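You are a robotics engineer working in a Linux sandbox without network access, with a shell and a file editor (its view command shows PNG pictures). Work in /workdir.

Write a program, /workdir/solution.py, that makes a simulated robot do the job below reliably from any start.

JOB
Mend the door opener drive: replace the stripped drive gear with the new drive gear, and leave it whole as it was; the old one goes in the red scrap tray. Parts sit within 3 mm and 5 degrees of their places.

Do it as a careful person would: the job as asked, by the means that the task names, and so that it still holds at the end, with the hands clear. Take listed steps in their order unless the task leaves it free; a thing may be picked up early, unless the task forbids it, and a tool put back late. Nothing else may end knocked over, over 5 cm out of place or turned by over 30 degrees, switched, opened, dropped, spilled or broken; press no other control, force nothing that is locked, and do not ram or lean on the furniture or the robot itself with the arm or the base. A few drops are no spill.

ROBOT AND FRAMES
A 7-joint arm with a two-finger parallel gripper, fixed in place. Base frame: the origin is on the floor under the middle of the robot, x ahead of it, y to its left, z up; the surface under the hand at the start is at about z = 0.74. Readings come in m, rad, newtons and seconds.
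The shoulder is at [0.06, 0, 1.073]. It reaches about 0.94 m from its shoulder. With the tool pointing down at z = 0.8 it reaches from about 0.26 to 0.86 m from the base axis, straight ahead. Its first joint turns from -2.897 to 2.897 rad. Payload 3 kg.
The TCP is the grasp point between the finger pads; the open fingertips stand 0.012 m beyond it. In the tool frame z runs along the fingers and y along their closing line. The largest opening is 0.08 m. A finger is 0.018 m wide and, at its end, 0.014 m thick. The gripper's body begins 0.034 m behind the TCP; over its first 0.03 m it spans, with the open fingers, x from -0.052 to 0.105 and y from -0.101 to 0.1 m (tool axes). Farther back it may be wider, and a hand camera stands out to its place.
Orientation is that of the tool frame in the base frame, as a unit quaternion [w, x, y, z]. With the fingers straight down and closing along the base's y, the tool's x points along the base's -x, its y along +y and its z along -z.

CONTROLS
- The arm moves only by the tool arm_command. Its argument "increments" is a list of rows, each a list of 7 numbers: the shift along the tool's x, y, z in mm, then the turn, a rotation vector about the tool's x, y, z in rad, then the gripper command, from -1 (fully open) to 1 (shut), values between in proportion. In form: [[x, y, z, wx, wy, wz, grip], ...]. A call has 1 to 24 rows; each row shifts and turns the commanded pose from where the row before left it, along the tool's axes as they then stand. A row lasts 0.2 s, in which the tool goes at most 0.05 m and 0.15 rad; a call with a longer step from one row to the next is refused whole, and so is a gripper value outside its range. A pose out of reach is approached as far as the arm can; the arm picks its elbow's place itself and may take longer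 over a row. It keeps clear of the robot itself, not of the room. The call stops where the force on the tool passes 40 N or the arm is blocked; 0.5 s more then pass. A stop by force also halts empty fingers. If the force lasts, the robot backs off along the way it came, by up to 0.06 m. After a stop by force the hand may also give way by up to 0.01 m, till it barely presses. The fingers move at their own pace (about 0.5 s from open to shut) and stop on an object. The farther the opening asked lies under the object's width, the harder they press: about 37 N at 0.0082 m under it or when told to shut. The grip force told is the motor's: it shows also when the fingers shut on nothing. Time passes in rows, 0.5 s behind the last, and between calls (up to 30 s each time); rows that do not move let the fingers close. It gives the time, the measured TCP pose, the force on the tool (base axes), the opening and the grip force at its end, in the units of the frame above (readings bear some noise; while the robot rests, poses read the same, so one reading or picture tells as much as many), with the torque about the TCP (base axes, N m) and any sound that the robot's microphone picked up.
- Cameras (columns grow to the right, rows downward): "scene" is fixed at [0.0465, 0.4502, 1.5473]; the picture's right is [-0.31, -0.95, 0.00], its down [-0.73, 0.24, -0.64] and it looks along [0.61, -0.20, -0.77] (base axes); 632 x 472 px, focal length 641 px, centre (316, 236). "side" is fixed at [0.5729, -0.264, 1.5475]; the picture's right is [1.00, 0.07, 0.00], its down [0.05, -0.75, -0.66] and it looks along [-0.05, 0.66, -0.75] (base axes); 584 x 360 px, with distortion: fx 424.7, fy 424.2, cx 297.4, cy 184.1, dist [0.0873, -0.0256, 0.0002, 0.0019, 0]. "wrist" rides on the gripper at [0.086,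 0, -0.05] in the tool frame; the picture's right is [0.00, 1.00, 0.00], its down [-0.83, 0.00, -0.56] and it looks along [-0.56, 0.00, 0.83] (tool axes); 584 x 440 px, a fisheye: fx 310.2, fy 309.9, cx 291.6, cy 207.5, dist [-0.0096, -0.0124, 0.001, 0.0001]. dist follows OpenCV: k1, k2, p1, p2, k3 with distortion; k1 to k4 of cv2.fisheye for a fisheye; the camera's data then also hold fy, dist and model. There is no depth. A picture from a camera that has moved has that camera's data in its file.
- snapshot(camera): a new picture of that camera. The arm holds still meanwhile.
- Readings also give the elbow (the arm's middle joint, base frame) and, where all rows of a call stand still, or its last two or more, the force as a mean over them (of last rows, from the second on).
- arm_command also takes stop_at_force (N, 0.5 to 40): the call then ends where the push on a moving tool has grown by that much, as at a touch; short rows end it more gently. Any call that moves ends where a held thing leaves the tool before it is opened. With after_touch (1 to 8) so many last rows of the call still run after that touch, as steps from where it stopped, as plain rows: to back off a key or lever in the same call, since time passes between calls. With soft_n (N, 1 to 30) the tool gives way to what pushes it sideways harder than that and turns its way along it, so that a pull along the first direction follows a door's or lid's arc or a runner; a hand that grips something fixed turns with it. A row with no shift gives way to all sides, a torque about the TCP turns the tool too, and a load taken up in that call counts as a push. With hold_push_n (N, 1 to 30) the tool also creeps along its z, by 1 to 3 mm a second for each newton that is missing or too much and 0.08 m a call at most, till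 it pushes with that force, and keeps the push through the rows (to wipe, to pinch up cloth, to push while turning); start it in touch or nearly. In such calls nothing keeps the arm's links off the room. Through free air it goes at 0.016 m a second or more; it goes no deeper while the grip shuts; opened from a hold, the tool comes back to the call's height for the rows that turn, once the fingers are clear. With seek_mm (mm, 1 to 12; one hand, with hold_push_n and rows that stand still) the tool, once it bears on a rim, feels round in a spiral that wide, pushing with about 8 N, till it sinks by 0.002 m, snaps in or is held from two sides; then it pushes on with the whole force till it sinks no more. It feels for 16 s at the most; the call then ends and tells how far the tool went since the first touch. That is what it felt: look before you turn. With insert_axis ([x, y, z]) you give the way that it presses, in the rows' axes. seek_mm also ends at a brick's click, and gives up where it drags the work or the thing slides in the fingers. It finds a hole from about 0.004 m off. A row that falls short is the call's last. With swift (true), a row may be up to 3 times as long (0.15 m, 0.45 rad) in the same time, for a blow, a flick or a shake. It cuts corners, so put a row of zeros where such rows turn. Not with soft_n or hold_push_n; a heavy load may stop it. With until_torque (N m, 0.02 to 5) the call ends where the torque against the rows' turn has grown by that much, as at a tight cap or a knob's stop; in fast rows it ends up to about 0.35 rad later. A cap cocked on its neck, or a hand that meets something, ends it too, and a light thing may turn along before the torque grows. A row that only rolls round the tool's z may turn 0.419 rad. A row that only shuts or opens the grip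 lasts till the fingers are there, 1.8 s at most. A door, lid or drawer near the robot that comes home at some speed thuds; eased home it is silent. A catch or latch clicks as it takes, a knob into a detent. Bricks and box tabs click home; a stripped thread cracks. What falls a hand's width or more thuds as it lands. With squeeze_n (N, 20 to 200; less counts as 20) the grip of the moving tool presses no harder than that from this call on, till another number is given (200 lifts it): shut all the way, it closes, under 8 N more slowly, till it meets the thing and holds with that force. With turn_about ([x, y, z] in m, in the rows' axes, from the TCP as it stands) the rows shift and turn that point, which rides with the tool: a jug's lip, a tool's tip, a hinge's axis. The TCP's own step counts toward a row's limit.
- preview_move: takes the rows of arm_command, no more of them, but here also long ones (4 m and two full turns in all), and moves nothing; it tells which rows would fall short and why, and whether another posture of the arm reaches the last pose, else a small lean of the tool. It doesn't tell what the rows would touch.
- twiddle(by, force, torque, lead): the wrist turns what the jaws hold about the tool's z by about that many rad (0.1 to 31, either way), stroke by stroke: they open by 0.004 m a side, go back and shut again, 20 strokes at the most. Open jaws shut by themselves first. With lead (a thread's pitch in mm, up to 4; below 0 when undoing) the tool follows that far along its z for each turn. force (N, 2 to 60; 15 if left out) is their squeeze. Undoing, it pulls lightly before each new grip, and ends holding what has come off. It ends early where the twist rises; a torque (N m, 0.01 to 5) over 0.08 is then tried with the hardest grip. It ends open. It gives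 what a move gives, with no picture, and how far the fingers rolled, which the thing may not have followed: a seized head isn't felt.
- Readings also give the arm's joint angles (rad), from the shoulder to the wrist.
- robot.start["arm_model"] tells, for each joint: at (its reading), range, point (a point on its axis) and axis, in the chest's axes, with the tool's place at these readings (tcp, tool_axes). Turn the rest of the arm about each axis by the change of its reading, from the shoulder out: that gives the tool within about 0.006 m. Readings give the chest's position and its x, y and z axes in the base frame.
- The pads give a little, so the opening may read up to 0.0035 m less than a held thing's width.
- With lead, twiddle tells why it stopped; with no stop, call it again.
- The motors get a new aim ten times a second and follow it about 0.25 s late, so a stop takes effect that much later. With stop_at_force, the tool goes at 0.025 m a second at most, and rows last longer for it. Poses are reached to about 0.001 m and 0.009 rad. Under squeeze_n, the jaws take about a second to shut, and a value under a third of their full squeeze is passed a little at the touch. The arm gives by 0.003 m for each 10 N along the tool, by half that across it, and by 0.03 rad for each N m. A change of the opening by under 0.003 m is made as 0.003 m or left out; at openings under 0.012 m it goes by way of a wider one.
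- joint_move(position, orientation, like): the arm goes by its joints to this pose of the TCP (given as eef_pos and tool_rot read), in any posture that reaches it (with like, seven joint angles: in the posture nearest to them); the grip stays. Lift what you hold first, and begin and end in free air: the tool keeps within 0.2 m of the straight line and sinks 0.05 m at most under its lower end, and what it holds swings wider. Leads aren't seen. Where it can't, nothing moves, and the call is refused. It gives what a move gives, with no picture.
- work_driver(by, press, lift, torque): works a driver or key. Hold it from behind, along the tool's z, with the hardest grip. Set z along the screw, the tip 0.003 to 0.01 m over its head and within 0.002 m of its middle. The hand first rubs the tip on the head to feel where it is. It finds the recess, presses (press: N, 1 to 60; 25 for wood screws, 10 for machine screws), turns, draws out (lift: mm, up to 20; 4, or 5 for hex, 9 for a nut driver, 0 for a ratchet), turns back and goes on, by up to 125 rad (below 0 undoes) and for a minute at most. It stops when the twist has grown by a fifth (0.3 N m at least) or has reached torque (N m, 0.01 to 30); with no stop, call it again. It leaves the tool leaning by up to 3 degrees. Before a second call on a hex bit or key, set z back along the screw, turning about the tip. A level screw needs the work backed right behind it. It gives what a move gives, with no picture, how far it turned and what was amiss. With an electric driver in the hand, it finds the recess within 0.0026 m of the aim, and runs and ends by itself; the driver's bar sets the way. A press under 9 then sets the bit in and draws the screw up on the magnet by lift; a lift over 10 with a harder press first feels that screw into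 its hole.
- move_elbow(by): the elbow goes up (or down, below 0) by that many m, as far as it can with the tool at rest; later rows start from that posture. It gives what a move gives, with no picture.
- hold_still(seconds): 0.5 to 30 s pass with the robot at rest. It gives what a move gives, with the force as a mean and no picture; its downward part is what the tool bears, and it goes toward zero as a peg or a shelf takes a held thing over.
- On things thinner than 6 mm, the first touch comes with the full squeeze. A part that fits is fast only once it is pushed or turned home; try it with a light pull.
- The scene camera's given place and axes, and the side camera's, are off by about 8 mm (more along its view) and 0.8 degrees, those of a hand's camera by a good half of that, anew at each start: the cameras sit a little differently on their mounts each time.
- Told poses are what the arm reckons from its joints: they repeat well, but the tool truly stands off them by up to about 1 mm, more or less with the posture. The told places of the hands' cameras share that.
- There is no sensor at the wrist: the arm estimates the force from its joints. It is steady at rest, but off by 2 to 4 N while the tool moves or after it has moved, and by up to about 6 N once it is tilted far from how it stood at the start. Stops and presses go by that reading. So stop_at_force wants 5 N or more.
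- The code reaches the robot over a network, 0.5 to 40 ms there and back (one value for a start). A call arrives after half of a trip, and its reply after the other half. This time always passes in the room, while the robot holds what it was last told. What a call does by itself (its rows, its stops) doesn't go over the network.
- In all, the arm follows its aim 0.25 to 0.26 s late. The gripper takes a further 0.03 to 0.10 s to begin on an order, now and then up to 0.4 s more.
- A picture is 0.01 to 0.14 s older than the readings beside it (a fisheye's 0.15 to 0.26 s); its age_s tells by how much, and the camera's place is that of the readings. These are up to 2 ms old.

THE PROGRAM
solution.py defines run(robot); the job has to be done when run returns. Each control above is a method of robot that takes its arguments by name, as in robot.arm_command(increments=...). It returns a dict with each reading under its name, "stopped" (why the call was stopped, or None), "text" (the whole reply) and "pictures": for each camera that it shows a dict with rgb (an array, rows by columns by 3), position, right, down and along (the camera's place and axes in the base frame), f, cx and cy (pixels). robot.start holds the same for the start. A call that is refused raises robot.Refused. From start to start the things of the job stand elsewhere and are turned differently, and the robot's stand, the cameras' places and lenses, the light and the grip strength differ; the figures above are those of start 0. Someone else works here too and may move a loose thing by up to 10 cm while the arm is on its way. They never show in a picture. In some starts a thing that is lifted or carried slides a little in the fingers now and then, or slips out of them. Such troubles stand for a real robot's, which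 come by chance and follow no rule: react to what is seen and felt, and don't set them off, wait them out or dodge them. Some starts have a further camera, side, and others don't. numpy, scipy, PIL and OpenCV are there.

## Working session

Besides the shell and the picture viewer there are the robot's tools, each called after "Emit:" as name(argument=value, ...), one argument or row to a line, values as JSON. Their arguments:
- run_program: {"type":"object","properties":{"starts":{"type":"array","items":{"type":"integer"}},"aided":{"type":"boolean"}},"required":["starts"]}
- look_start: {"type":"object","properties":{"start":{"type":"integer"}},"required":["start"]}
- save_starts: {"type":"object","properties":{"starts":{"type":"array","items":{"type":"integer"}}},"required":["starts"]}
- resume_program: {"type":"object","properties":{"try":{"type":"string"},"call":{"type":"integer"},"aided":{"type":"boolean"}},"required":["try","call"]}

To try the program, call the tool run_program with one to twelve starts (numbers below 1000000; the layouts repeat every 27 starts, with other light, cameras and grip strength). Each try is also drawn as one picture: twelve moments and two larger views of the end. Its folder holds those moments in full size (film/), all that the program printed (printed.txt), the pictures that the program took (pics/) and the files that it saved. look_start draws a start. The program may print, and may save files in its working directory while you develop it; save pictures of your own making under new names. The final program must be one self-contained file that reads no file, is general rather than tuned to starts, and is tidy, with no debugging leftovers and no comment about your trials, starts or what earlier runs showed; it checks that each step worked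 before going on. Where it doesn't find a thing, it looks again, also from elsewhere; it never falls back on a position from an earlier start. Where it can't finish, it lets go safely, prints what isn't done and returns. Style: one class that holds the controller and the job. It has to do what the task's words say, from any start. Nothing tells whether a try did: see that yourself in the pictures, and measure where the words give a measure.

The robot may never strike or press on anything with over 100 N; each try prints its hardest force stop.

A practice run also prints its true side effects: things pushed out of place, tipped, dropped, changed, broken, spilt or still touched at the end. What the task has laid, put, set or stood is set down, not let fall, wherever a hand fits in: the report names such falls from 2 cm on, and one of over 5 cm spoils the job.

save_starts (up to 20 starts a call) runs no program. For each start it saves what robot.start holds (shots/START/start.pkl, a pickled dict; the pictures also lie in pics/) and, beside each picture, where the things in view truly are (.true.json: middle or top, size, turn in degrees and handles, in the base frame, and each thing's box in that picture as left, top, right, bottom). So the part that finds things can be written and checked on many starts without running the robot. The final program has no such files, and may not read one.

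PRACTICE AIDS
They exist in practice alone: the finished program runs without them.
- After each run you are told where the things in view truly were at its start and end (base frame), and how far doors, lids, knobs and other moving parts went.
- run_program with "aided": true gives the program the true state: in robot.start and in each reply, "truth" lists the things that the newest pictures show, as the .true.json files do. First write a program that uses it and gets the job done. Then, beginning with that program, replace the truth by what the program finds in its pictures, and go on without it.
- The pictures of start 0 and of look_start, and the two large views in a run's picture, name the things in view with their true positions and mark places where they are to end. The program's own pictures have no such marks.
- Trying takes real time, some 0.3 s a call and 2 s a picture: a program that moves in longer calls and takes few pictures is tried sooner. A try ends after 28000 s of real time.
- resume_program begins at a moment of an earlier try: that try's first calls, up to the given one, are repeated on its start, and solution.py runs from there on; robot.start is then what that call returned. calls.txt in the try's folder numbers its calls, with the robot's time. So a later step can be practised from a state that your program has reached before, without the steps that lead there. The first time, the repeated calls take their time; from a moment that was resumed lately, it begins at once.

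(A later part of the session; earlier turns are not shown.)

```bash
cd /workdir && ls && wc -l job.py && sed -n 1,420p job.py
```

```text
__pycache__
aided.py
c0.npy
c1.py
c2.py
c3.py
c4.py
c5.py
cam.py
dev.py
drops.py
dv.py
e1.py
ed.py
edge.py
fix.pkl
hooks.py
job.py
job_015.py
job_018.py
kin.py
lib.py
montage.py
o1.py
o10.py
o11.py
o12.py
o13.py
o14.py
o15.py
o16.py
o17.py
o18.py
o19.py
o2.py
o20.py
o21.py
o22.py
o23.py
o3.py
o4.py
o5.py
o6.py
o7.py
o8.py
o9.py
pics
runs
sh.sh
shots
show1.py
solution.py
st1.py
start0
t1.py
t2.py
t3.py
t4.py
tr.py
tracer.py
v
vis.py
1222 job.py
"""Replaces the stripped drive gear of a door opener drive.

The cap, the limit gear and the collar come off the shaft and are stood on the table. The stripped gear goes
into the scrap tray, the new gear goes onto the shaft's key, and the other parts go back in their order.

Lengths are in metres and angles in degrees. A tool pose is (point, yaw, tilt): the hand camera is on the side
opposite to yaw, and tilt leans the wrist towards yaw. A part's place is its foot (the middle of its lower face)
and its axes. The drive's frame has its origin under the shaft, x towards the motor and y towards the worm.
"""
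from itertools import product
from types import SimpleNamespace as Record

import cv2
import numpy as np
from scipy.ndimage import binary_fill_holes, minimum_filter1d
from scipy.optimize import least_squares
from scipy.spatial.transform import Rotation

EAST, NORTH, UP = LEVEL = np.eye(3)
FLAT = EAST + NORTH

TABLE, TRAY_FLOOR, PLATE, TRAY_RIM, SHAFT_TOP, ABOVE_ALL = 0.74, 0.744, 0.752, 0.768, 0.8705, 1.02
TRAY_HALF = np.array([0.065, 0.06])
PLATE_SPANS = (-0.075, 0.175), (-0.06, 0.1)
DRIVE_BLOCKS = (  # x span, y span, top: tabs, plate, capacitor, pedestal, bracket, worm, its shaft, motor, shaft
    ((-0.092, 0.192), (-0.004, 0.036), 0.746), (*PLATE_SPANS, PLATE), ((0.083, 0.18), (-0.05, 0.0), 0.79),
    ((-0.014, 0.014), (-0.014, 0.014), 0.815), ((-0.057, -0.051), (0.027, 0.055), 0.812),
    ((-0.025, 0.025), (0.029, 0.053), 0.811), ((-0.055, 0.07), (0.035, 0.045), 0.804),
    ((0.068, 0.165), (-0.005, 0.088), 0.848), ((-0.006, 0.006), (-0.006, 0.006), SHAFT_TOP))
MAP_SPANS, CELL = ((-0.8, 0.8), (-0.35, 0.6)), 0.002
LOOKOUTS = (0.03, -0.02), (0.32, -0.02), (-0.28, -0.04), (-0.26, 0.2), (0.34, 0.2), (-0.55, 0.05), (0.58, 0.05)

CAMERA = np.array([0.086, 0, -0.05])
HAND_BLOCKS = (  # x, y and z spans in the tool's frame: palm, body, connector, camera, wrist
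    ((-0.022, 0.022, 0.01), (-0.102, 0.102, 0.01), (-0.06, -0.034, 0.03)),
    ((-0.033, 0.033, 0.01), (-0.102, 0.102, 0.01), (-0.125, -0.07, 0.02)),
    ((-0.053, -0.03, 0.01), (-0.03, 0.03, 0.01), (-0.1, -0.046, 0.015)),
    ((0.07, 0.104, 0.01), (-0.018, 0.018, 0.01), (-0.075, -0.052, 0.012)),
    ((0.068, 0.078, 0.01), (-0.018, 0.018, 0.01), (-0.036, -0.036, 0.01)),
    ((-0.055, 0.055, 0.02), (-0.055, 0.055, 0.02), (-0.22, -0.13, 0.03)),
    ((-0.08, 0.08, 0.04), (-0.08, 0.08, 0.04), (-0.36, -0.26, 0.05)))
TILTS = 0, 20, -20, 40, -30, 50
GEAR_TILT, GEAR_YAW = 40, 180  # the lean at which the palm clears the shaft while a drive gear is on its seat
KEY_YAW = -90
HOVER = 0.05
THINNEST = 0.014  # every part is thicker than this, the bare shaft is thinner
ATTEMPTS = 20


def make_part(name, colour, seat, grip, leans, rings, circles):
    """A turned part: rings (inner and outer radius, bottom, top) and sharp circles (radius, height) in mm."""
    rings, circles = np.array(rings) / 1000, np.array(circles) / 1000
    return Record(name=name, colour=colour, seat=seat, grip=grip, leans=leans, rings=rings, circles=circles,
                  hub=rings[0, 1], radius=rings[:, 1].max(), height=rings[:, 3].max(), place=None, seen=None,
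                  mounted=True, fell=False)


def make_parts():
    gear = (0.79, 0.0297, (90, 136, 180), [(6.3, 14, 0, 33), (14, 24, 0, 10), (24, 31.5, 0, 16)],
            [(6.4, 33), (14, 32.8), (24, 16.2), (14, 10.2), (6.4, 0)])
    return (
        make_part('retainer cap', 'green', 0.861, 0.014, (90, 180), [(6.3, 11.5, 0, 15.7), (0, 10.3, 10, 17)],
                  [(10.1, 17), (11.5, 15.7), (11.5, 0.3), (6.3, 0)]),
        make_part('limit gear', 'black', 0.839, 0.0215, (90, 118, 180), [(6.5, 10, 0, 20), (10, 16.5, 0, 8)],
                  [(6.8, 20), (10, 20), (10, 8), (6.8, 0)]),
        make_part('shaft collar', 'yellow', 0.823, 0.017, (90,), [(6.5, 10.5, 0, 16)],
                  [(6.7, 16), (10.5, 15.9), (6.7, 0), (10.5, 0.1)]),
        make_part('stripped drive gear', 'brown', *gear),
        make_part('new drive gear', 'white', *gear))


# ---------------------------------------------------------------------------------------------------- geometry

def heading(yaw):
    return np.stack([np.cos(np.radians(yaw)), np.sin(np.radians(yaw)), 0 * np.asarray(yaw)], -1)


def bearing(vector):
    return np.degrees(np.arctan2(vector[1], vector[0]))


def wrap(angle, low=-180):
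    return (angle - low) % 360 + low


def unit(vectors):
    return vectors / (np.linalg.norm(vectors, axis=-1, keepdims=True) + 1e-12)


def apart(one, other):
    return np.linalg.norm((one - other)[..., :2], axis=-1)


def turned(yaw, lean=0):
    return Rotation.from_euler('ZY', [yaw, lean], degrees=True).as_matrix()


def attitude(yaw, tilt):
    return turned(yaw, tilt) * [-1, 1, -1]


def lean_of(axes):
    return np.degrees(np.arccos(np.clip(axes[2, 2], -1, 1)))


def mesh(*spans):
    """An array of points that fill a box; a span is (low, high, spacing)."""
    lines = [np.linspace(low, high, int(np.ceil((high - low) / step - 1e-6)) + 1) for low, high, step in spans]
    return np.stack(np.meshgrid(*lines, indexing='ij'), -1)


def lattice(*spans):
    return mesh(*spans).reshape(-1, len(spans))


def ramp(values, low, high):
    return np.clip((values - low) / (high - low), 0, 1)


def disc(radius):
    return cv2.getStructuringElement(cv2.MORPH_ELLIPSE, (2 * round(radius) + 1,) * 2)


def depth_in(chart):
    """How far each cell of a chart lies inside its true cells."""
    return cv2.distanceTransform(chart.astype(np.uint8), cv2.DIST_L2, 5) * CELL


def rim_points(part):
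    """Points round the outer corners of a part, in its own frame."""
    ring = heading(np.arange(0, 360, 15))
    return np.vstack([ring * outer + UP * z for _, outer, *ends in part.rings for z in ends])


def corners_of(part, place):
    return place.foot + rim_points(part) @ place.axes.T


def middle_of(part, place):
    return place.foot + place.axes[:, 2] * part.height / 2


def resting(part, axes, spot, support):
    """The place of a part with these axes that rests on a support with its middle over a spot."""
    foot = (spot - axes[:, 2] * part.height / 2) * FLAT + UP * (support - (rim_points(part) @ axes[2]).min())
    return Record(foot=foot, axes=axes, support=support)


def hand_points(gap):
    """Points that fill the hand, in the tool's frame."""
    finger = np.vstack([lattice((-0.009, 0.009, 0.005), (0, 0.014, 0.005), (-0.008, 0.012, 0.01)),
                        lattice((-0.011, 0.011, 0.006), (0, 0.028, 0.005), (-0.034, -0.014, 0.01))]) + NORTH * gap / 2
    return np.vstack([finger, finger * [1, -1, 1], *(lattice(*block) for block in HAND_BLOCKS)])


def tip_drop(tilt):
    """How far the lowest corner of a fingertip is under the TCP."""
    return 0.012 * np.cos(np.radians(tilt)) + 0.009 * abs(np.sin(np.radians(tilt)))


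def grip_of(part, place, yaw, tilt):
    """The TCP's point and the width between the pads for a grip: an upright part is taken by its hub."""
    if lean_of(place.axes) < 20:
        rise = tip_drop(tilt) - tip_drop(0) + min(part.radius * np.radians(lean_of(place.axes)), 0.005)
        point = place.foot + place.axes[:, 2] * (part.grip + rise)
        return point + heading(yaw) * tilt / 10000, 2 * part.hub
    closing = heading(yaw + 90)
    extent = corners_of(part, place) @ closing
    point = place.foot + place.axes[:, 2] * part.rings[part.rings[:, 1].argmax(), 2:].mean()
    point += closing * ((extent.min() + extent.max()) / 2 - point @ closing)
    point[2] = max(point[2] + 0.003, place.support + tip_drop(tilt) + 0.002)
    return point, np.ptp(extent)


# ------------------------------------------------------------------------------------------------------ vision

def white_balance(picture):
    """The gains that undo a camera's colour cast, from a wide view: its cooler parts are the room's warm greys."""
    pixels = picture['rgb'].reshape(-1, 3)
    logs = np.log(pixels[(pixels.min(1) > 40) & (pixels.max(1) < 250)] + 4.0)
    cool = np.argsort(logs[:, 0] - logs[:, 2])[len(logs) // 10:len(logs) * 4 // 10]
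    return np.exp([0.04, 0, -0.07] - np.median(logs[cool] - logs[cool, 1:2], 0)).astype(np.float32)


def make_view(picture, gains, fix):
    """A picture with its camera's pose, its edge strengths and its maps of colours."""
    view = Record(picture=picture)
    aim_view(view, fix)
    root = cv2.GaussianBlur(np.sqrt((picture['rgb'] + np.float32(4)) * gains + 2), (0, 0), 0.8)
    gx, gy = (cv2.Scharr(root, -1, *order, scale=1 / 32) for order in ((1, 0), (0, 1)))
    view.tensor = np.dstack([(gx * gx).sum(2), (gx * gy).sum(2), (gy * gy).sum(2)])
    logs = np.log(root ** 2 - 2)
    red, yellow, light = logs[..., 0] - logs[..., 1], logs[..., 1] - logs[..., 2], logs.mean(2)
    wood = ramp(red + yellow, 0.3, 0.42) * ramp(red, 0.05, 0.12) * ramp(red, 0.6, 0.45)
    grey = ramp(abs(red) + abs(yellow), 0.42, 0.28)
    light -= np.average(light, weights=wood + 0.001)
    busy = cv2.GaussianBlur(np.sqrt(view.tensor[..., 0] + view.tensor[..., 2]) / root.mean(2), (0, 0), 2)
    busy = ramp(busy / np.median(busy[wood >= wood.mean()]), 1.4, 2.8)
    view.colours = dict(
        wood=wood, grey=grey, yellow=ramp(yellow, 0.55, 0.75),
        brown=ramp(yellow, 0.15, 0.28) * ramp(red, 0, 0.06) * ramp(red, 0.6, 0.45) * busy,
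        red=ramp(red, 0.55, 0.8) * ramp(yellow, 0.5, 0.3), green=ramp(red, -0.1, -0.3) * ramp(yellow, 0.05, 0.2),
        black=grey * ramp(light, 0.1, -0.5), white=grey * ramp(light, -0.6, 0.2))
    view.light, view.clear = light, np.ones_like(light)
    return view


def aim_view(view, fix):
    """Sets a view's pose from the told one and a correction (shift, turn) of the camera's mount."""
    told = view.picture
    axes = Rotation.from_matrix(np.array([told['right'], told['down'], told['along']]).T).as_matrix()
    view.eye = np.array(told['position']) + axes @ fix[:3]
    view.axes = axes @ Rotation.from_rotvec(fix[3:]).as_matrix()


def project(view, points):
    told = view.picture
    local = (points - view.eye) @ view.axes
    if told.get('model') == 'fisheye':
        spread = np.hypot(local[..., 0], local[..., 1]) + 1e-12
        angle = np.arctan2(spread, local[..., 2])
        scale = angle * np.polyval([*told['dist'][::-1], 1], angle ** 2) / spread
    else:
        scale = 1 / np.maximum(local[..., 2], 0.01)
    return local[..., :2] * scale[..., None] * [told['f'], told.get('fy', told['f'])] + [told['cx'], told['cy']]


def sample(image, pixels):
    """The values of an image at a two-dimensional array of pixels."""
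    return cv2.remap(image, pixels.astype(np.float32), None, cv2.INTER_LINEAR)


def colour_at(view, colour, points):
    """How much of a colour shows at a two-dimensional array of points; nothing where the hand hides them."""
    return sample(view.colours[colour] * view.clear, project(view, points))


def edges_at(view, points, steps):
    """How clearly edges run along the steps at sets of points, from -1 to 1."""
    centre = points[len(points) // 2]
    tx, ty = unit(project(view, centre + steps / 2) - project(view, centre - steps / 2)).T
    xx, xy, yy = np.moveaxis(sample(view.tensor, project(view, points)), -1, 0)
    along = np.sqrt(abs(xx * tx * tx + 2 * xy * tx * ty + yy * ty * ty))
    across = np.sqrt(abs(xx + yy - along ** 2))
    return (across - along) / (across + along + 0.5)


def blobs(view, colour, grid, radius):
    """The points of a grid where a patch of the colour and radius stands out, the clearest first."""
    values = colour_at(view, colour, grid)
    size = radius / np.linalg.norm(grid[1, 0] - grid[0, 0])
    contrast = cv2.GaussianBlur(values, (0, 0), 0.6 * size) - cv2.GaussianBlur(values, (0, 0), 1.6 * size)
    peaks = (contrast == cv2.dilate(contrast, disc(size))) & (contrast > 0.12)
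    return grid[peaks][np.argsort(-contrast[peaks])]


def solid(part, points):
    radial, axial = np.hypot(points[..., 0], points[..., 1]), points[..., 2]
    return np.any([(radial >= a) & (radial < b) & (axial > c) & (axial < d) for a, b, c, d in part.rings], 0)


def template(part, axes, eye):
    """What an eye sees of a part, both taken from the part's foot: edges, points on it and points beside it."""
    eye = eye @ axes
    ring = heading(bearing(eye) + np.arange(5, 360, 10))
    points = [ring * radius + UP * z for radius, z in part.circles]
    steps = [np.cross(UP, ring) * radius * np.radians(10) for radius, _ in part.circles]
    top = part.rings[0, 3]
    for side in (-1, 1):
        flank = heading(bearing(eye) + side * np.degrees(np.arccos(part.hub / max(part.hub, np.hypot(*eye[:2])))))
        points.append(flank * part.hub + UP * np.linspace(0, top, 12)[1:-1, None])
        steps.append(np.tile(UP * top / 11, (10, 1)))
    points, steps = np.vstack(points), np.vstack(steps)
    sight = unit(eye - points)
    across = np.cross(sight, steps)
    rays = points[:, None] + sight[:, None] * np.arange(0.001, 2.5 * part.radius, 0.001)[:, None]
    seen = ~np.all([solid(part, rays + unit(across)[:, None] * side).any(1) for side in (-0.0003, 0.0003)], 0)

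    middle, reach = UP * part.height / 2, 1.3 * np.hypot(part.radius, part.height / 2)
    sideways = unit(np.cross(eye - middle, [0.01, 0.02, 1]))
    screen = middle + mesh(*[(-reach, reach, reach / 10)] * 2) @ [sideways, np.cross(unit(eye - middle), sideways)]
    rays = screen[:, :, None] + unit(eye - screen)[:, :, None] * np.linspace(-reach, reach, 40)[:, None]
    hit = solid(part, rays).any(2)
    beside = cv2.dilate(hit.astype(np.uint8), np.ones((5, 5))) > hit
    return Record(points=points[seen] @ axes.T, steps=steps[seen] @ axes.T, on=screen[hit] @ axes.T,
                  beside=screen[beside] @ axes.T, weights=np.linalg.norm(across[seen], axis=1) / (10 * part.radius))


def fit(views, part, place, spans, step=0.001, finest=0.0001):
    """The place, within the spans (vectors) round a guess, at which a part matches the views best."""
    foot, ways, halves = place.foot, unit(np.array(spans)), np.linalg.norm(spans, axis=1)
    shapes = [template(part, place.axes, view.eye - foot) for view in views]
    while True:
        feet = (foot + lattice(*[(-half, half, step) for half in halves]) @ ways)[:, None]
        scores = np.zeros(len(feet))
        for view, shape in zip(views, shapes):
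            on, beside = (sample(view.colours[part.colour], project(view, feet + spots)).mean(1)
                          for spots in (shape.on, shape.beside))
            scores += (edges_at(view, feet + shape.points, shape.steps) - 0.15) @ shape.weights + (on - beside) / 2
        foot = feet[scores.argmax(), 0]
        if step <= finest:
            return Record(foot=foot, axes=place.axes, support=place.support, score=scores.max() / len(views))
        step /= 2.5
        halves = np.full(len(ways), 3 * step)


def best_of(places):
    return max(places, key=lambda place: place.score)


def identify(views, part, spot, supports, turn_step):
    """The way of resting near a spot in which a part matches the views best."""
    def attempt(axes, middle, support, span):
        return fit(views, part, resting(part, axes, middle, support), LEVEL[:2] * span, span / 6, 0.0005)

    ways = [turned(yaw, lean) for lean in (0, *part.leans) for yaw in range(0, 360, turn_step if lean % 180 else 360)]
    place = best_of(attempt(axes, spot, support, 0.012) for axes in ways for support in supports)
    if 1 < lean_of(place.axes) < 179:
        place = best_of(attempt(turned(yaw) @ place.axes, middle_of(part, place), place.support, 0.003)
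                        for yaw in np.linspace(-0.6, 0.6, 9) * turn_step)
    return place


def loosen(views, part, place):
    """The place nearby, at any height and lean, that matches the views best: a part may rest on an edge."""
    def attempt(axes, span):
        guess = Record(foot=middle_of(part, place) - axes[:, 2] * part.height / 2, axes=axes, support=TABLE)
        return fit(views, part, guess, LEVEL * span, span / 3, 0.0005)

    place = attempt(place.axes, 0.006)
    for step in (20, 12, 8, 5, 3):
        turns = Rotation.from_rotvec(heading(np.arange(0, 360, 60)) * np.radians(step)).as_matrix()
        place = best_of([place, *(attempt(place.axes @ turn, 0.003) for turn in turns)])
    place.support = max(corners_of(part, place)[:, 2].min(), TABLE)
    return place


def bore_first(views, cap, place):
    """The cap's place, turned end for end unless its foot is the end that shows a dark bore."""
    rings = np.multiply.outer([0.003, 0.009], heading(np.arange(0, 360, 20))) @ place.axes.T
    axis, doubt = place.axes[:, 2], 0
    for view in views:
        for side, end in ((-1, place.foot), (1, place.foot + axis * cap.height)):
            middle, rim = np.median(sample(view.light, project(view, end + rings)), 1)
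            doubt += side * max(side * axis @ unit(view.eye - end) - 0.2, 0) * (rim - middle - 0.2)
    if doubt > 0:
        place.foot, place.axes = place.foot + axis * cap.height, turned(bearing(-axis), 180 - lean_of(place.axes))
    return place


def keyway_yaw(view, gear):
    """The direction of the keyway of an upright drive gear."""
    side = lattice((0.007, 0.009, 0.0004), (0.0025, 0.0025, 1))
    end = lattice((0.0095, 0.0095, 1), (-0.002, 0.002, 0.0007))
    edges = np.vstack([side, side * [1, -1], end]) @ LEVEL[:2]
    steps = np.vstack([np.tile(EAST, (2 * len(side), 1)), np.tile(NORTH, (len(end), 1))]) * 0.0005
    top = fit([view], gear, gear.place, LEVEL[:2] * 0.002).foot + UP * gear.height
    return max(np.arange(360.0), key=lambda yaw: edges_at(
        view, (top + edges @ turned(yaw).T)[None], steps @ turned(yaw).T).sum())


def plate_yaw(view, shaft):
    """The direction of the drive's x, from its grey plate on the wooden table, and how well that shows."""
    def placed(points, yaws):
        return np.array([shaft * FLAT + UP * PLATE + points @ turned(yaw).T[:2] for yaw in yaws])

    (left, right), (front, back) = PLATE_SPANS
    plate = lattice((left + 0.005, right - 0.005, 0.01), (front + 0.005, back - 0.005, 0.01))
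    table = np.vstack([lattice((left - 0.03, right + 0.03, 0.01), (front - 0.03, front - 0.008, 0.01)),
                       lattice((left - 0.04, left - 0.02, 0.01), (front, back, 0.01))])
    yaws = np.arange(0, 360, 2)
    scores = (colour_at(view, 'grey', placed(plate, yaws)).mean(1)
              * colour_at(view, 'wood', placed(table, yaws)).mean(1))
    yaws = yaws[scores.argmax()] + np.arange(-8, 8.1, 0.2)
    along, across = np.arange(left, right, 0.004), np.arange(front, back, 0.004)
    sharpness = 0
    for points, way in ((np.c_[along, 0 * along + front], 0), (np.c_[0 * across + left, across], 90)):
        step = heading(yaws.mean() + way) * 0.001
        sharpness += np.max([edges_at(view, placed(points, yaws) + np.cross(UP, step) * shift, step[None]).sum(1)
                             for shift in np.arange(-4, 4.1, 0.5)], 0)
    return yaws[sharpness.argmax()], scores.max()


def tray_in(view, grid):
    """The likeliest place of the red tray within a grid of points at the height of its rim."""
    reddest = grid.reshape(-1, 3)[cv2.GaussianBlur(colour_at(view, 'red', grid), (0, 0), 8).argmax()]
    offsets = mesh(*[(-0.13, 0.13, CELL)] * 2) @ LEVEL[:2]
    trays = []
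    for yaw in range(0, 180, 4):
        points = reddest + offsets @ turned(yaw).T
        cover = cv2.blur(colour_at(view, 'red', points) - colour_at(view, 'wood', points) / 2,
                         tuple(round(2 * half / CELL) for half in TRAY_HALF[::-1]))
        trays.append(Record(middle=points.reshape(-1, 3)[cover.argmax()], axes=turned(yaw), score=cover.max()))
    return best_of(trays)


# ---------------------------------------------------------------------------------------------------------- job

class GearSwap:
    """The arm's controller and the job. A step that does not work out raises RuntimeError and is taken anew."""

    def __init__(self, robot):
        self.robot = robot
        self.reading = robot.start
        self.arm = {key: np.array(value) for key, value in robot.start['arm_model'].items()}
        self.shoulder = self.arm['point'][0] + robot.start['chest position']
        self.gap = 0.08
        self.gains = {camera: white_balance(picture) for camera, picture in robot.start['pictures'].items()}
        self.fix = np.zeros(6)
        self.parts = self.cap, self.limit, self.collar, self.old, self.new = make_parts()
        self.new.mounted = False
        self.held = None
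        self.snapped = False
        self.headroom = 0.018
        self.tray = None
        self.keyway = 0
        self.grip_lines = {}
        self.set_drive(np.zeros(3), 0)
        self.fixtures = np.full(self.grid.shape[:2], ABOVE_ALL, np.float32)
        self.table = self.free = np.zeros(self.grid.shape[:2], bool)
```

```bash
cd /workdir && sed -n 420,830p job.py
```

```text
        self.table = self.free = np.zeros(self.grid.shape[:2], bool)

    # ------------------------------------------------------------------------------------------------ the arm

    @property
    def tcp(self):
        return np.array(self.reading['eef_pos'])

    @property
    def tool(self):
        return Rotation.from_quat(np.roll(self.reading['tool_rot'], -1)).as_matrix()

    @property
    def pose(self):
        tool = self.tool
        return self.tcp, bearing(tool[:, 1]) - 90, np.degrees(np.arctan2(tool[2, 0], -tool[2, 2]))

    @property
    def force(self):
        return np.array(self.reading['force'])

    def azimuth(self, point):
        return bearing(point - self.shoulder)

    def unwound(self, point, yaw):
        """The yaw as the last joint reaches it at this point."""
        return self.azimuth(point) + wrap(yaw - self.azimuth(point), -150)

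    def reaches(self, point, yaw, tilt):
        """Whether the arm reaches a pose with its elbow up and all joints off their limits."""
        arm, goal, azimuth = self.arm, attitude(yaw, tilt), self.azimuth(point)
        angles = np.array([np.radians(azimuth), 0.5, 0, 1.8, 0, 0.9, np.radians(azimuth - self.unwound(point, yaw))])
        for _ in range(15):
            turn, shift, axes, pivots = LEVEL, self.shoulder - arm['point'][0], [], []
            for axis, pivot, change in zip(arm['axis'], arm['point'], angles - arm['at']):
                axes.append(turn @ axis)
                pivots.append(turn @ pivot + shift)
                turn = turn @ cv2.Rodrigues(axis * change)[0]
                shift = pivots[-1] - turn @ pivot
            tcp = turn @ arm['tcp'] + shift
            error = np.r_[point - tcp, Rotation.from_matrix(goal @ arm['tool_axes'] @ turn.T).as_rotvec()]
            if np.linalg.norm(error) < 0.001:
                spare = np.minimum(angles - arm['range'][:, 0], arm['range'][:, 1] - angles)
                return bool(np.all(spare > [0.1, 0.1, 0, 0.1, 0.9, 0.2, 0.2]) and 0.62 < angles[3] < 2.85)
            jacobian = np.c_[np.cross(axes, tcp - pivots), axes].T * [1, 1, 0, 1, 1, 1, 1]
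            step = jacobian.T @ np.linalg.solve(jacobian @ jacobian.T + 1e-4 * np.eye(6), error)
            angles += step / max(1, 2 * abs(step).max())
        return False

    def in_reach(self, ranked, complaint):
        """Of (cost, pose) pairs, the cheapest pose that the arm reaches."""
        for _, pose in sorted(ranked, key=lambda entry: entry[0]):
            if self.reaches(*pose):
                return pose
        raise RuntimeError(complaint)

    def follow(self, poses, **options):
        """Takes the tool through the poses; False if the arm stopped on the way."""
        rows, point, axes = [], self.tcp, self.tool
        for goal, yaw, tilt in poses:
            turn = Rotation.from_matrix(axes.T @ attitude(yaw, tilt)).as_rotvec()
            rows.append([*((goal - point) @ axes * 1000).tolist(), *turn.tolist(), float(1 - self.gap / 0.04)])
            point, axes = goal, attitude(yaw, tilt)
        for first in range(0, len(rows), 24):
            self.reading = self.robot.arm_command(increments=rows[first:first + 24], **options)
            self.snapped |= 'snap' in str(self.reading.get('heard'))
            if self.held and self.reading['opening'] < THINNEST:
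                part, self.held = self.held.part, None
                part.seen, part.fell = self.tcp, True
                raise RuntimeError(f'the {part.name} slipped out of the fingers')
            if self.reading['stopped']:
                return False
        return True

    def between(self, start, goal, stride):
        """Evenly spaced poses from one pose to another, without the first."""
        start, goal = (np.r_[point, self.unwound(point, yaw), tilt] for point, yaw, tilt in (start, goal))
        change = goal - start
        count = int(max(np.linalg.norm(change[:3]) / stride, np.hypot(*change[3:]) / 7)) + 1
        return [(pose[:3], *pose[3:]) for pose in np.linspace(start, goal, count + 1)[1:]]

    def move(self, pose, stride=0.01, **options):
        """Takes the tool straight to a pose; False if the arm stopped on the way."""
        return self.follow(self.between(self.pose, pose, stride) + [pose], **options)

    def nudge(self, shift, twist=0, stride=0.002, **options):
        """Changes the commanded pose by a shift and a twist about the vertical, whatever the tool bears on."""
        point, yaw, tilt = self.pose
        return self.move((point + shift, yaw + twist, tilt), stride, **options)

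    def settle(self, pose):
        """Closes the last fraction of a millimetre that friction in the joints leaves."""
        for _ in range(3):
            if apart(self.tcp, pose[0]) < 0.0005:
                return
            self.move(pose)

    def set_jaws(self, gap):
        self.gap = min(gap, 0.08)
        self.follow([self.pose], squeeze_n=60)

    # ---------------------------------------------------------------------------------------- room for the hand

    def set_drive(self, shaft, yaw):
        self.shaft, self.drive_yaw, self.drive = shaft * FLAT, yaw, turned(yaw)
        self.layout = mesh(*[(*span, CELL) for span in MAP_SPANS])
        self.grid = self.shaft + self.layout @ self.drive.T[:2]

    def at(self, chart, points):
        """The values of a chart of the table under some points."""
        cells = np.rint((((points - self.shaft) @ self.drive)[..., :2] - self.layout[0, 0]) / CELL).astype(int)
        return chart[tuple(np.moveaxis(np.clip(cells, 0, np.array(chart.shape) - 1), -1, 0))]

    def relief(self, without=None):
        """A chart of the heights of all that is known to be on the table."""
        heights = self.fixtures.copy()
        if self.tray:
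            inset = (TRAY_HALF - abs((self.grid - self.tray.middle) @ self.tray.axes[:, :2])).min(2)
            heights[inset > -0.003] = TRAY_RIM + 0.002
            heights[inset > 0.01] = TRAY_FLOOR
        for part in self.parts:
            if part.place and part is not without:
                for corners in np.split(corners_of(part, part.place), len(part.rings)):
                    under = apart(self.grid, corners.mean(0)) < apart(corners, corners.mean(0)).max() + 0.001
                    heights[under] = np.maximum(heights[under], corners[:, 2].max() + 0.002)
        return heights

    def bulk(self):
        """Points that fill the hand and what it holds, in the tool's frame."""
        if not self.held:
            return hand_points(max(self.gap, self.reading['opening']))
        load = [rim_points(self.held.part) * [scale, scale, 1] for scale in (1, 0.6, 0.2)]
        return np.vstack([hand_points(self.reading['opening']), self.held.foot + np.vstack(load) @ self.held.axes.T])

    def lowest(self, relief, points, pose):
        """The height at which the TCP is when the points, lowered at this pose, touch the relief."""
        offsets = points @ attitude(*pose[1:]).T
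        return (self.at(relief, pose[0] + offsets) - offsets[:, 2]).max()

    def room(self, reliefs, points, pose):
        """The widest of the margins that the hand keeps on its way down to a pose; 0 if it does not fit."""
        return max([margin for margin, relief in reliefs.items()
                    if self.lowest(relief, points, pose) <= pose[0][2] + 0.0005], default=0)

    def reliefs(self, without=None):
        relief = self.relief(without)
        return {margin: cv2.dilate(relief, disc(margin / CELL)) for margin in (0.012, 0.008, 0.004, 0.002)}

    def airspace(self):
        """The chart of the heights that the hand and its load stay above while they travel."""
        return np.maximum(cv2.dilate(self.relief(), disc(0.016 / CELL)), TABLE + 0.02) + self.headroom

    def route(self, corners):
        """Poses from the present one through the corners, as high as the things on the way make it necessary."""
        stride = 0.016 if self.held else 0.03
        poses = [self.pose]
        for corner in corners:
            poses += self.between(poses[-1], corner, stride)
        airspace, points = self.airspace(), self.bulk()
        heights = np.array([self.lowest(airspace, points, pose) for pose in poses])
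        heights[[0, -1]] = np.maximum(heights[[0, -1]], [poses[0][0][2], poses[-1][0][2]])
        heights = np.minimum(np.maximum.accumulate(heights), np.maximum.accumulate(heights[::-1])[::-1])
        order = np.arange(len(poses))
        heights = (heights - abs(order - order[:, None]) * stride).max(1)
        raised = [(point * FLAT + UP * z, yaw, tilt) for (point, yaw, tilt), z in zip(poses, heights)]
        return (self.between(poses[0], raised[0], stride) + raised
                + self.between(raised[-1], poses[-1], stride / 2) + poses[-1:] * 2)

    def travel(self, pose, by=()):
        """Takes the tool by some points to a pose, over everything and if need be with the hand upright midway."""
        start = self.pose
        azimuth = (self.azimuth(start[0]) + self.azimuth(pose[0])) / 2
        detour = by or [self.shoulder * FLAT + heading(azimuth) * 0.55 + UP * pose[0][2]]
        for points, tilt in ((by, pose[2]), (detour, 20), (detour, 0)):
            yaws = np.linspace(self.unwound(*start[:2]), self.unwound(*pose[:2]), len(points) + 2)[1:]
            poses = self.route([(point, yaw, tilt) for point, yaw in zip(points, yaws)] + [pose])
            if all(self.reaches(*step) for step in poses[3::3]):
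                break
        if not self.follow(poses):
            self.headroom = min(self.headroom + 0.02, 0.08)
            raise RuntimeError('the arm was stopped on its way')
        if np.linalg.norm(self.tcp - pose[0]) > 0.003:
            self.move(pose, stop_at_force=10)

    def hidden(self, relief, part, spot, eye):
        """The share of a part at a spot that other things hide from an eye."""
        points = spot + heading(np.arange(0, 360, 60)) * part.radius * 0.7
        rays = points[:, None] + (eye - points)[:, None] * np.linspace(0.05, 1, 50)[:, None]
        return (self.at(relief, rays) > rays[..., 2]).any(1).mean()

    # -------------------------------------------------------------------------------------------------- looking

    def wrist_view(self, picture):
        view = make_view(picture, self.gains['wrist'], self.fix)
        rows, columns = np.indices(view.clear.shape)
        fingers = project(view, self.tcp + self.tool @ [0.011, 0, 0.013])[1]
        view.clear *= (rows < fingers - 12) & (np.hypot(rows - picture['cy'], columns - picture['cx']) < 320)
        if self.held:
            outline = project(view, self.held_foot() + rim_points(self.held.part) @ (self.tool @ self.held.axes).T)
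            cv2.fillConvexPoly(view.clear, cv2.convexHull(outline.astype(np.int32)), 0)
        return view

    def look(self):
        return self.wrist_view(self.robot.snapshot(camera='wrist')['pictures']['wrist'])

    def look_at(self, point, distance, swing=0, slants=((20, 10), (0, 25), (0, 40), (-15, 52))):
        """A view of a point from about this distance; slants are pairs of tool tilt and angle of view."""
        airspace, points, azimuth = self.airspace(), self.bulk(), self.azimuth(point)
        for short in np.arange(0, 0.5, 0.06):
            for yaw in azimuth + np.array([swing, swing / 2, 0]):
                for tilt, slant in slants:
                    eye = point - heading(azimuth) * short + turned(yaw, -slant)[:, 2] * distance
                    tcp = eye - attitude(yaw, tilt) @ CAMERA
                    tcp[2] = max(tcp[2], self.lowest(airspace, points, (tcp, yaw, tilt)))
                    if self.reaches(tcp, yaw, tilt):
                        self.travel((tcp, yaw, tilt))
                        return self.look()
        raise RuntimeError('a place to be looked at is out of reach')

    def lookouts(self, near=None):
        """Points of the table that cover the work area; those round a given point come first."""
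        points = [self.shaft + self.drive @ [x, y, TABLE] for x, y in LOOKOUTS]
        return points if near is None else [near * FLAT + UP * TABLE, *sorted(points, key=lambda p: apart(p, near))]

    def find_drive(self):
        """Finds the drive roughly: a green cap over a brown gear over a grey plate, unlike a printed cap."""
        def cap_near(spot, span):
            cap = fit([view], self.cap, resting(self.cap, LEVEL, spot, self.cap.seat), LEVEL[:2] * span)
            gear = fit([view], self.old, resting(self.old, LEVEL, cap.foot, self.old.seat), LEVEL[:2] * 0.004)
            return cap.foot if cap.score > 0.3 and gear.score > 0.06 else None

        grid = mesh((0, 1, 0.003), (-0.9, 0.9, 0.003), (self.cap.seat + 0.009,) * 2 + (1,))[:, :, 0]
        views = [make_view(self.robot.start['pictures'][camera], self.gains[camera], self.fix)
                 for camera in ('scene', 'wrist')]
        hints = [spot for view in views for spot in blobs(view, 'green', grid, self.cap.radius)[:2]]
        sweep = [self.shoulder * FLAT + heading(azimuth) * 0.6 + UP * PLATE for azimuth in (30, 0, 60, -30, -60)]
        for hint in hints + sweep:
            view = self.look_at(hint, 0.3)
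            feet = [cap_near(spot, 0.008) for spot in blobs(view, 'green', grid, self.cap.radius)[:6]]
            for foot in (foot for foot in feet if foot is not None):
                view = self.look_at(foot * FLAT + UP * PLATE, 0.38)
                foot = cap_near(foot, 0.025)
                yaw, score = (0, 0) if foot is None else plate_yaw(view, foot)
                if score > 0.5:
                    self.set_drive(foot, yaw)
                    return view
        raise RuntimeError('the drive was not found')

    def chart_table(self, views):
        """Charts the table, its free places and the heights of what stands on it for good."""
        wood = np.max([colour_at(view, 'wood', self.grid + UP * TABLE) for view in views], 0) > 0.5
        wood = cv2.morphologyEx(wood.astype(np.uint8), cv2.MORPH_OPEN, disc(5))
        outline = max(cv2.findContours(wood, cv2.RETR_EXTERNAL, cv2.CHAIN_APPROX_SIMPLE)[0], key=cv2.contourArea)
        self.table = cv2.fillConvexPoly(np.zeros_like(wood), cv2.convexHull(outline), 1) > 0
        if self.new.place:
            wood[apart(self.grid, self.new.place.foot) < 0.05] = 1
        x, y = np.moveaxis(self.layout, -1, 0)
        loose = binary_fill_holes(wood) & (wood == 0)
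        behind = (wood == 0) & (y > PLATE_SPANS[1][1] + 0.004)
        front = minimum_filter1d(np.where(behind & ~loose, y, 1).min(1), 41)[:, None]
        leaning = np.clip(TABLE + 0.02 + 1.45 * (y - front), TABLE + 0.035, ABOVE_ALL)
        self.fixtures = np.where(behind, leaning, TABLE).astype(np.float32)
        self.free = wood > 0
        for (left, right), (near, far), top in DRIVE_BLOCKS:
            block = (x >= left) & (x <= right) & (y >= near) & (y <= far)
            self.fixtures[block] = np.maximum(self.fixtures[block], top)
            self.free[block] = False

    def calibrate(self):
        """Finds the shaft's place and the error of the hand camera's mount from views all round the cap."""
        views, cap, yaw = [], self.cap, self.drive_yaw
        for height, swing, tilt in ((0.92, 30, 0), (0.92, 205, 0), (0.96, GEAR_YAW, GEAR_TILT),
                                    (0.915, GEAR_YAW, GEAR_TILT), (0.97, 90, 0), (0.915, 90, 0)):
            self.travel((self.shaft + UP * height, yaw + swing, tilt))
            views.append(self.look())

        def misfit(unknowns):
            for view in views:
                aim_view(view, unknowns[:6])
            middle = np.r_[unknowns[6:], cap.seat + 0.012]
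            errors = [project(view, middle) - pixel for view, pixel in zip(views, pixels)]
            return np.r_[np.ravel(errors) / 0.7, unknowns[:3] / 0.005, unknowns[3:6] / 0.008]

        for span in (0.018, 0.002):
            pixels = []
            for view in views:
                place = resting(cap, LEVEL, self.shaft, cap.seat)
                sight = unit(place.foot - view.eye)
                across = unit(np.cross(sight, view.axes[:, 1]))
                ways = np.array([across, np.cross(sight, across), sight])
                place = fit([view], cap, fit([view], cap, place, ways[:2] * span), ways * [[0.001], [0.001], [0.003]])
                pixels.append(project(view, place.foot + UP * 0.012))
            result = least_squares(misfit, np.r_[self.fix, self.shaft[:2]], x_scale=0.001, loss='soft_l1')
            remains = misfit(result.x)[:-6]
            self.fix, self.shaft = result.x[:6], np.r_[result.x[6:], 0]
        if np.median(abs(remains)) > 2 or abs(self.fix).max() > 0.035:
            raise RuntimeError('the views of the cap do not agree')

    def survey(self):
        """Learns where everything is before anything is touched."""
        views = [self.find_drive()] + [self.look_at(point, 0.38) for point in self.lookouts()[1:4]]
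        self.chart_table(views)
        self.stack_up()
        self.calibrate()
        for view in views:
            aim_view(view, self.fix)
        self.set_drive(self.shaft, plate_yaw(views[0], self.shaft)[0])
        self.chart_table(views)
        self.stack_up()
        self.find_tray(views)
        if not self.find(self.new, views):
            raise RuntimeError(f'the {self.new.name} was not found')
        self.chart_table(views)

    def stack_up(self):
        for part in self.parts[:4]:
            part.place = resting(part, self.drive, self.shaft, part.seat)

    def views_from(self, views, near):
        """Lists of views: the given ones, then new ones from all over the table, as they are asked for."""
        if views:
            yield views
        for swing in (0, 100):
            for point in self.lookouts(near):
                yield [self.look_at(point, 0.34, swing)]

    def find_tray(self, given=()):
        for views in self.views_from(given, self.tray.middle if self.tray else None):
            tray = best_of(tray_in(view, self.grid[::2, ::2] + UP * TRAY_RIM) for view in views)
            if tray.score > 0.42 and self.at(self.table, tray.middle):
                self.tray = tray
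                return
        raise RuntimeError('the scrap tray was not found')

    def supports(self, relief, spot):
        """The heights of the surfaces on which a part near a spot may rest."""
        heights = self.at(relief, spot + lattice((-0.012, 0.012, 0.006), (-0.012, 0.012, 0.006), (0, 0, 1)))
        return [level for level in (TABLE, TRAY_FLOOR, PLATE) if (abs(heights - level) < 0.001).any()]

    def sightings(self, view, part):
        """Places at which a view seems to show a loose part."""
        relief, places = self.relief(part), []
        for spot in blobs(view, part.colour, self.grid[::2, ::2] + UP * (TABLE + part.height / 2), 1.1 * part.radius):
            lifted = spot + (view.eye - spot) * (PLATE - TABLE) / (view.eye - spot)[2]
            supports = self.supports(relief, spot) or self.supports(relief, lifted)
            if part is self.new and not supports and self.at(self.fixtures, spot) < TABLE + 0.04:
                supports = [TABLE]
            if supports and self.at(self.table, spot) and len(places) < 5:
                places.append(identify([view], part, lifted if supports[0] == PLATE else spot, supports[:1], 45))
        return [place for place in places if place.score > 0.2]

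    def inspect(self, part, guess):
        """Looks at a place from two sides; True if the part rests there, and then its place is known."""
        spot, relief, distance = middle_of(part, guess), self.relief(part), 0.11 + 2 * part.radius
        swings = sorted((0, 110, 55, -55, 165), key=lambda swing: self.hidden(
            relief, part, spot, spot + turned(self.azimuth(spot) + swing, -32)[:, 2] * distance))
        views = [self.look_at(spot, distance, swing, ((0, 32), (0, 45), (-15, 52))) for swing in sorted(swings[:2])]
        place = identify(views, part, spot, self.supports(relief, spot) or [TABLE], 20)
        propped = loosen(views, part, place)
        if propped.score > place.score + 0.1:
            flat = lean_of(place.axes.T @ propped.axes) < 7 and abs(propped.support - place.support) < 0.003
            place = Record(**{**vars(place), 'score': propped.score}) if flat else propped
        if place.score > 0.36:
            part.place, part.mounted = bore_first(views, part, place) if part is self.cap else place, False
        return place.score > 0.36

    def on_shaft(self, part):
        """Looks at the shaft from the side; True if the part is on it, and then its height is known."""
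        self.travel((self.shaft + UP * 0.912, self.drive_yaw + 90, 0))
        view = self.look()
        place = best_of(fit([view], part, resting(part, self.drive, self.shaft, z), LEVEL * 0.0008, 0.0008, 0.0004)
                        for z in np.arange(part.seat - 0.002, SHAFT_TOP + 0.002, 0.002))
        part.mounted = place.score > 0.2
        part.place = resting(part, self.drive, self.shaft, place.foot[2]) if part.mounted else None
        if part is self.new and part.mounted:
            self.keyway = keyway_yaw(view, part)
        return part.mounted

    def find(self, part, given=()):
        """Searches for a part, first where it was last: it may be on the shaft, or lie anywhere in any way."""
        part.place, part.mounted, near = None, False, part.seen
        self.set_jaws(0.044)
        if near is not None and apart(near, self.shaft) < 0.03 and self.on_shaft(part):
            return True
        for views in self.views_from(given, near):
            places = [place for view in views for place in self.sightings(view, part)]
            if any(self.inspect(part, place) for place in sorted(places, key=lambda place: -place.score)[:2]):
                return True
        return False

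    def confirm(self, part, view):
        """Checks in a close view that a part is at its place, and takes a loose part's exact place from it."""
        place = fit([view], part, part.place, LEVEL[:2] * (0.002 if part.mounted else 0.008))
        if place.score < (0.17 if part.mounted else 0.27) or apart(place.foot, part.place.foot) > 0.007:
            part.seen, part.place = part.place.foot, None
            raise RuntimeError(f'the {part.name} is not where it was')
        if not part.mounted:
            part.place = place

    # ------------------------------------------------------------------------------------------------- handling

    def shaft_grip(self, part):
        """The yaw and the tilt with which a part is held on the shaft."""
        if part is self.old or part is self.new:
            return self.drive_yaw + GEAR_YAW, GEAR_TILT
        return self.drive_yaw + 90, 0

    def choose_grip(self, part, options):
        """Of (cost, yaw, tilt) options, the cheapest that fits and is in reach, as yaw, tilt and gap; or None."""
        reliefs, ranked = self.reliefs(part), []
        for cost, yaw, tilt in options:
```

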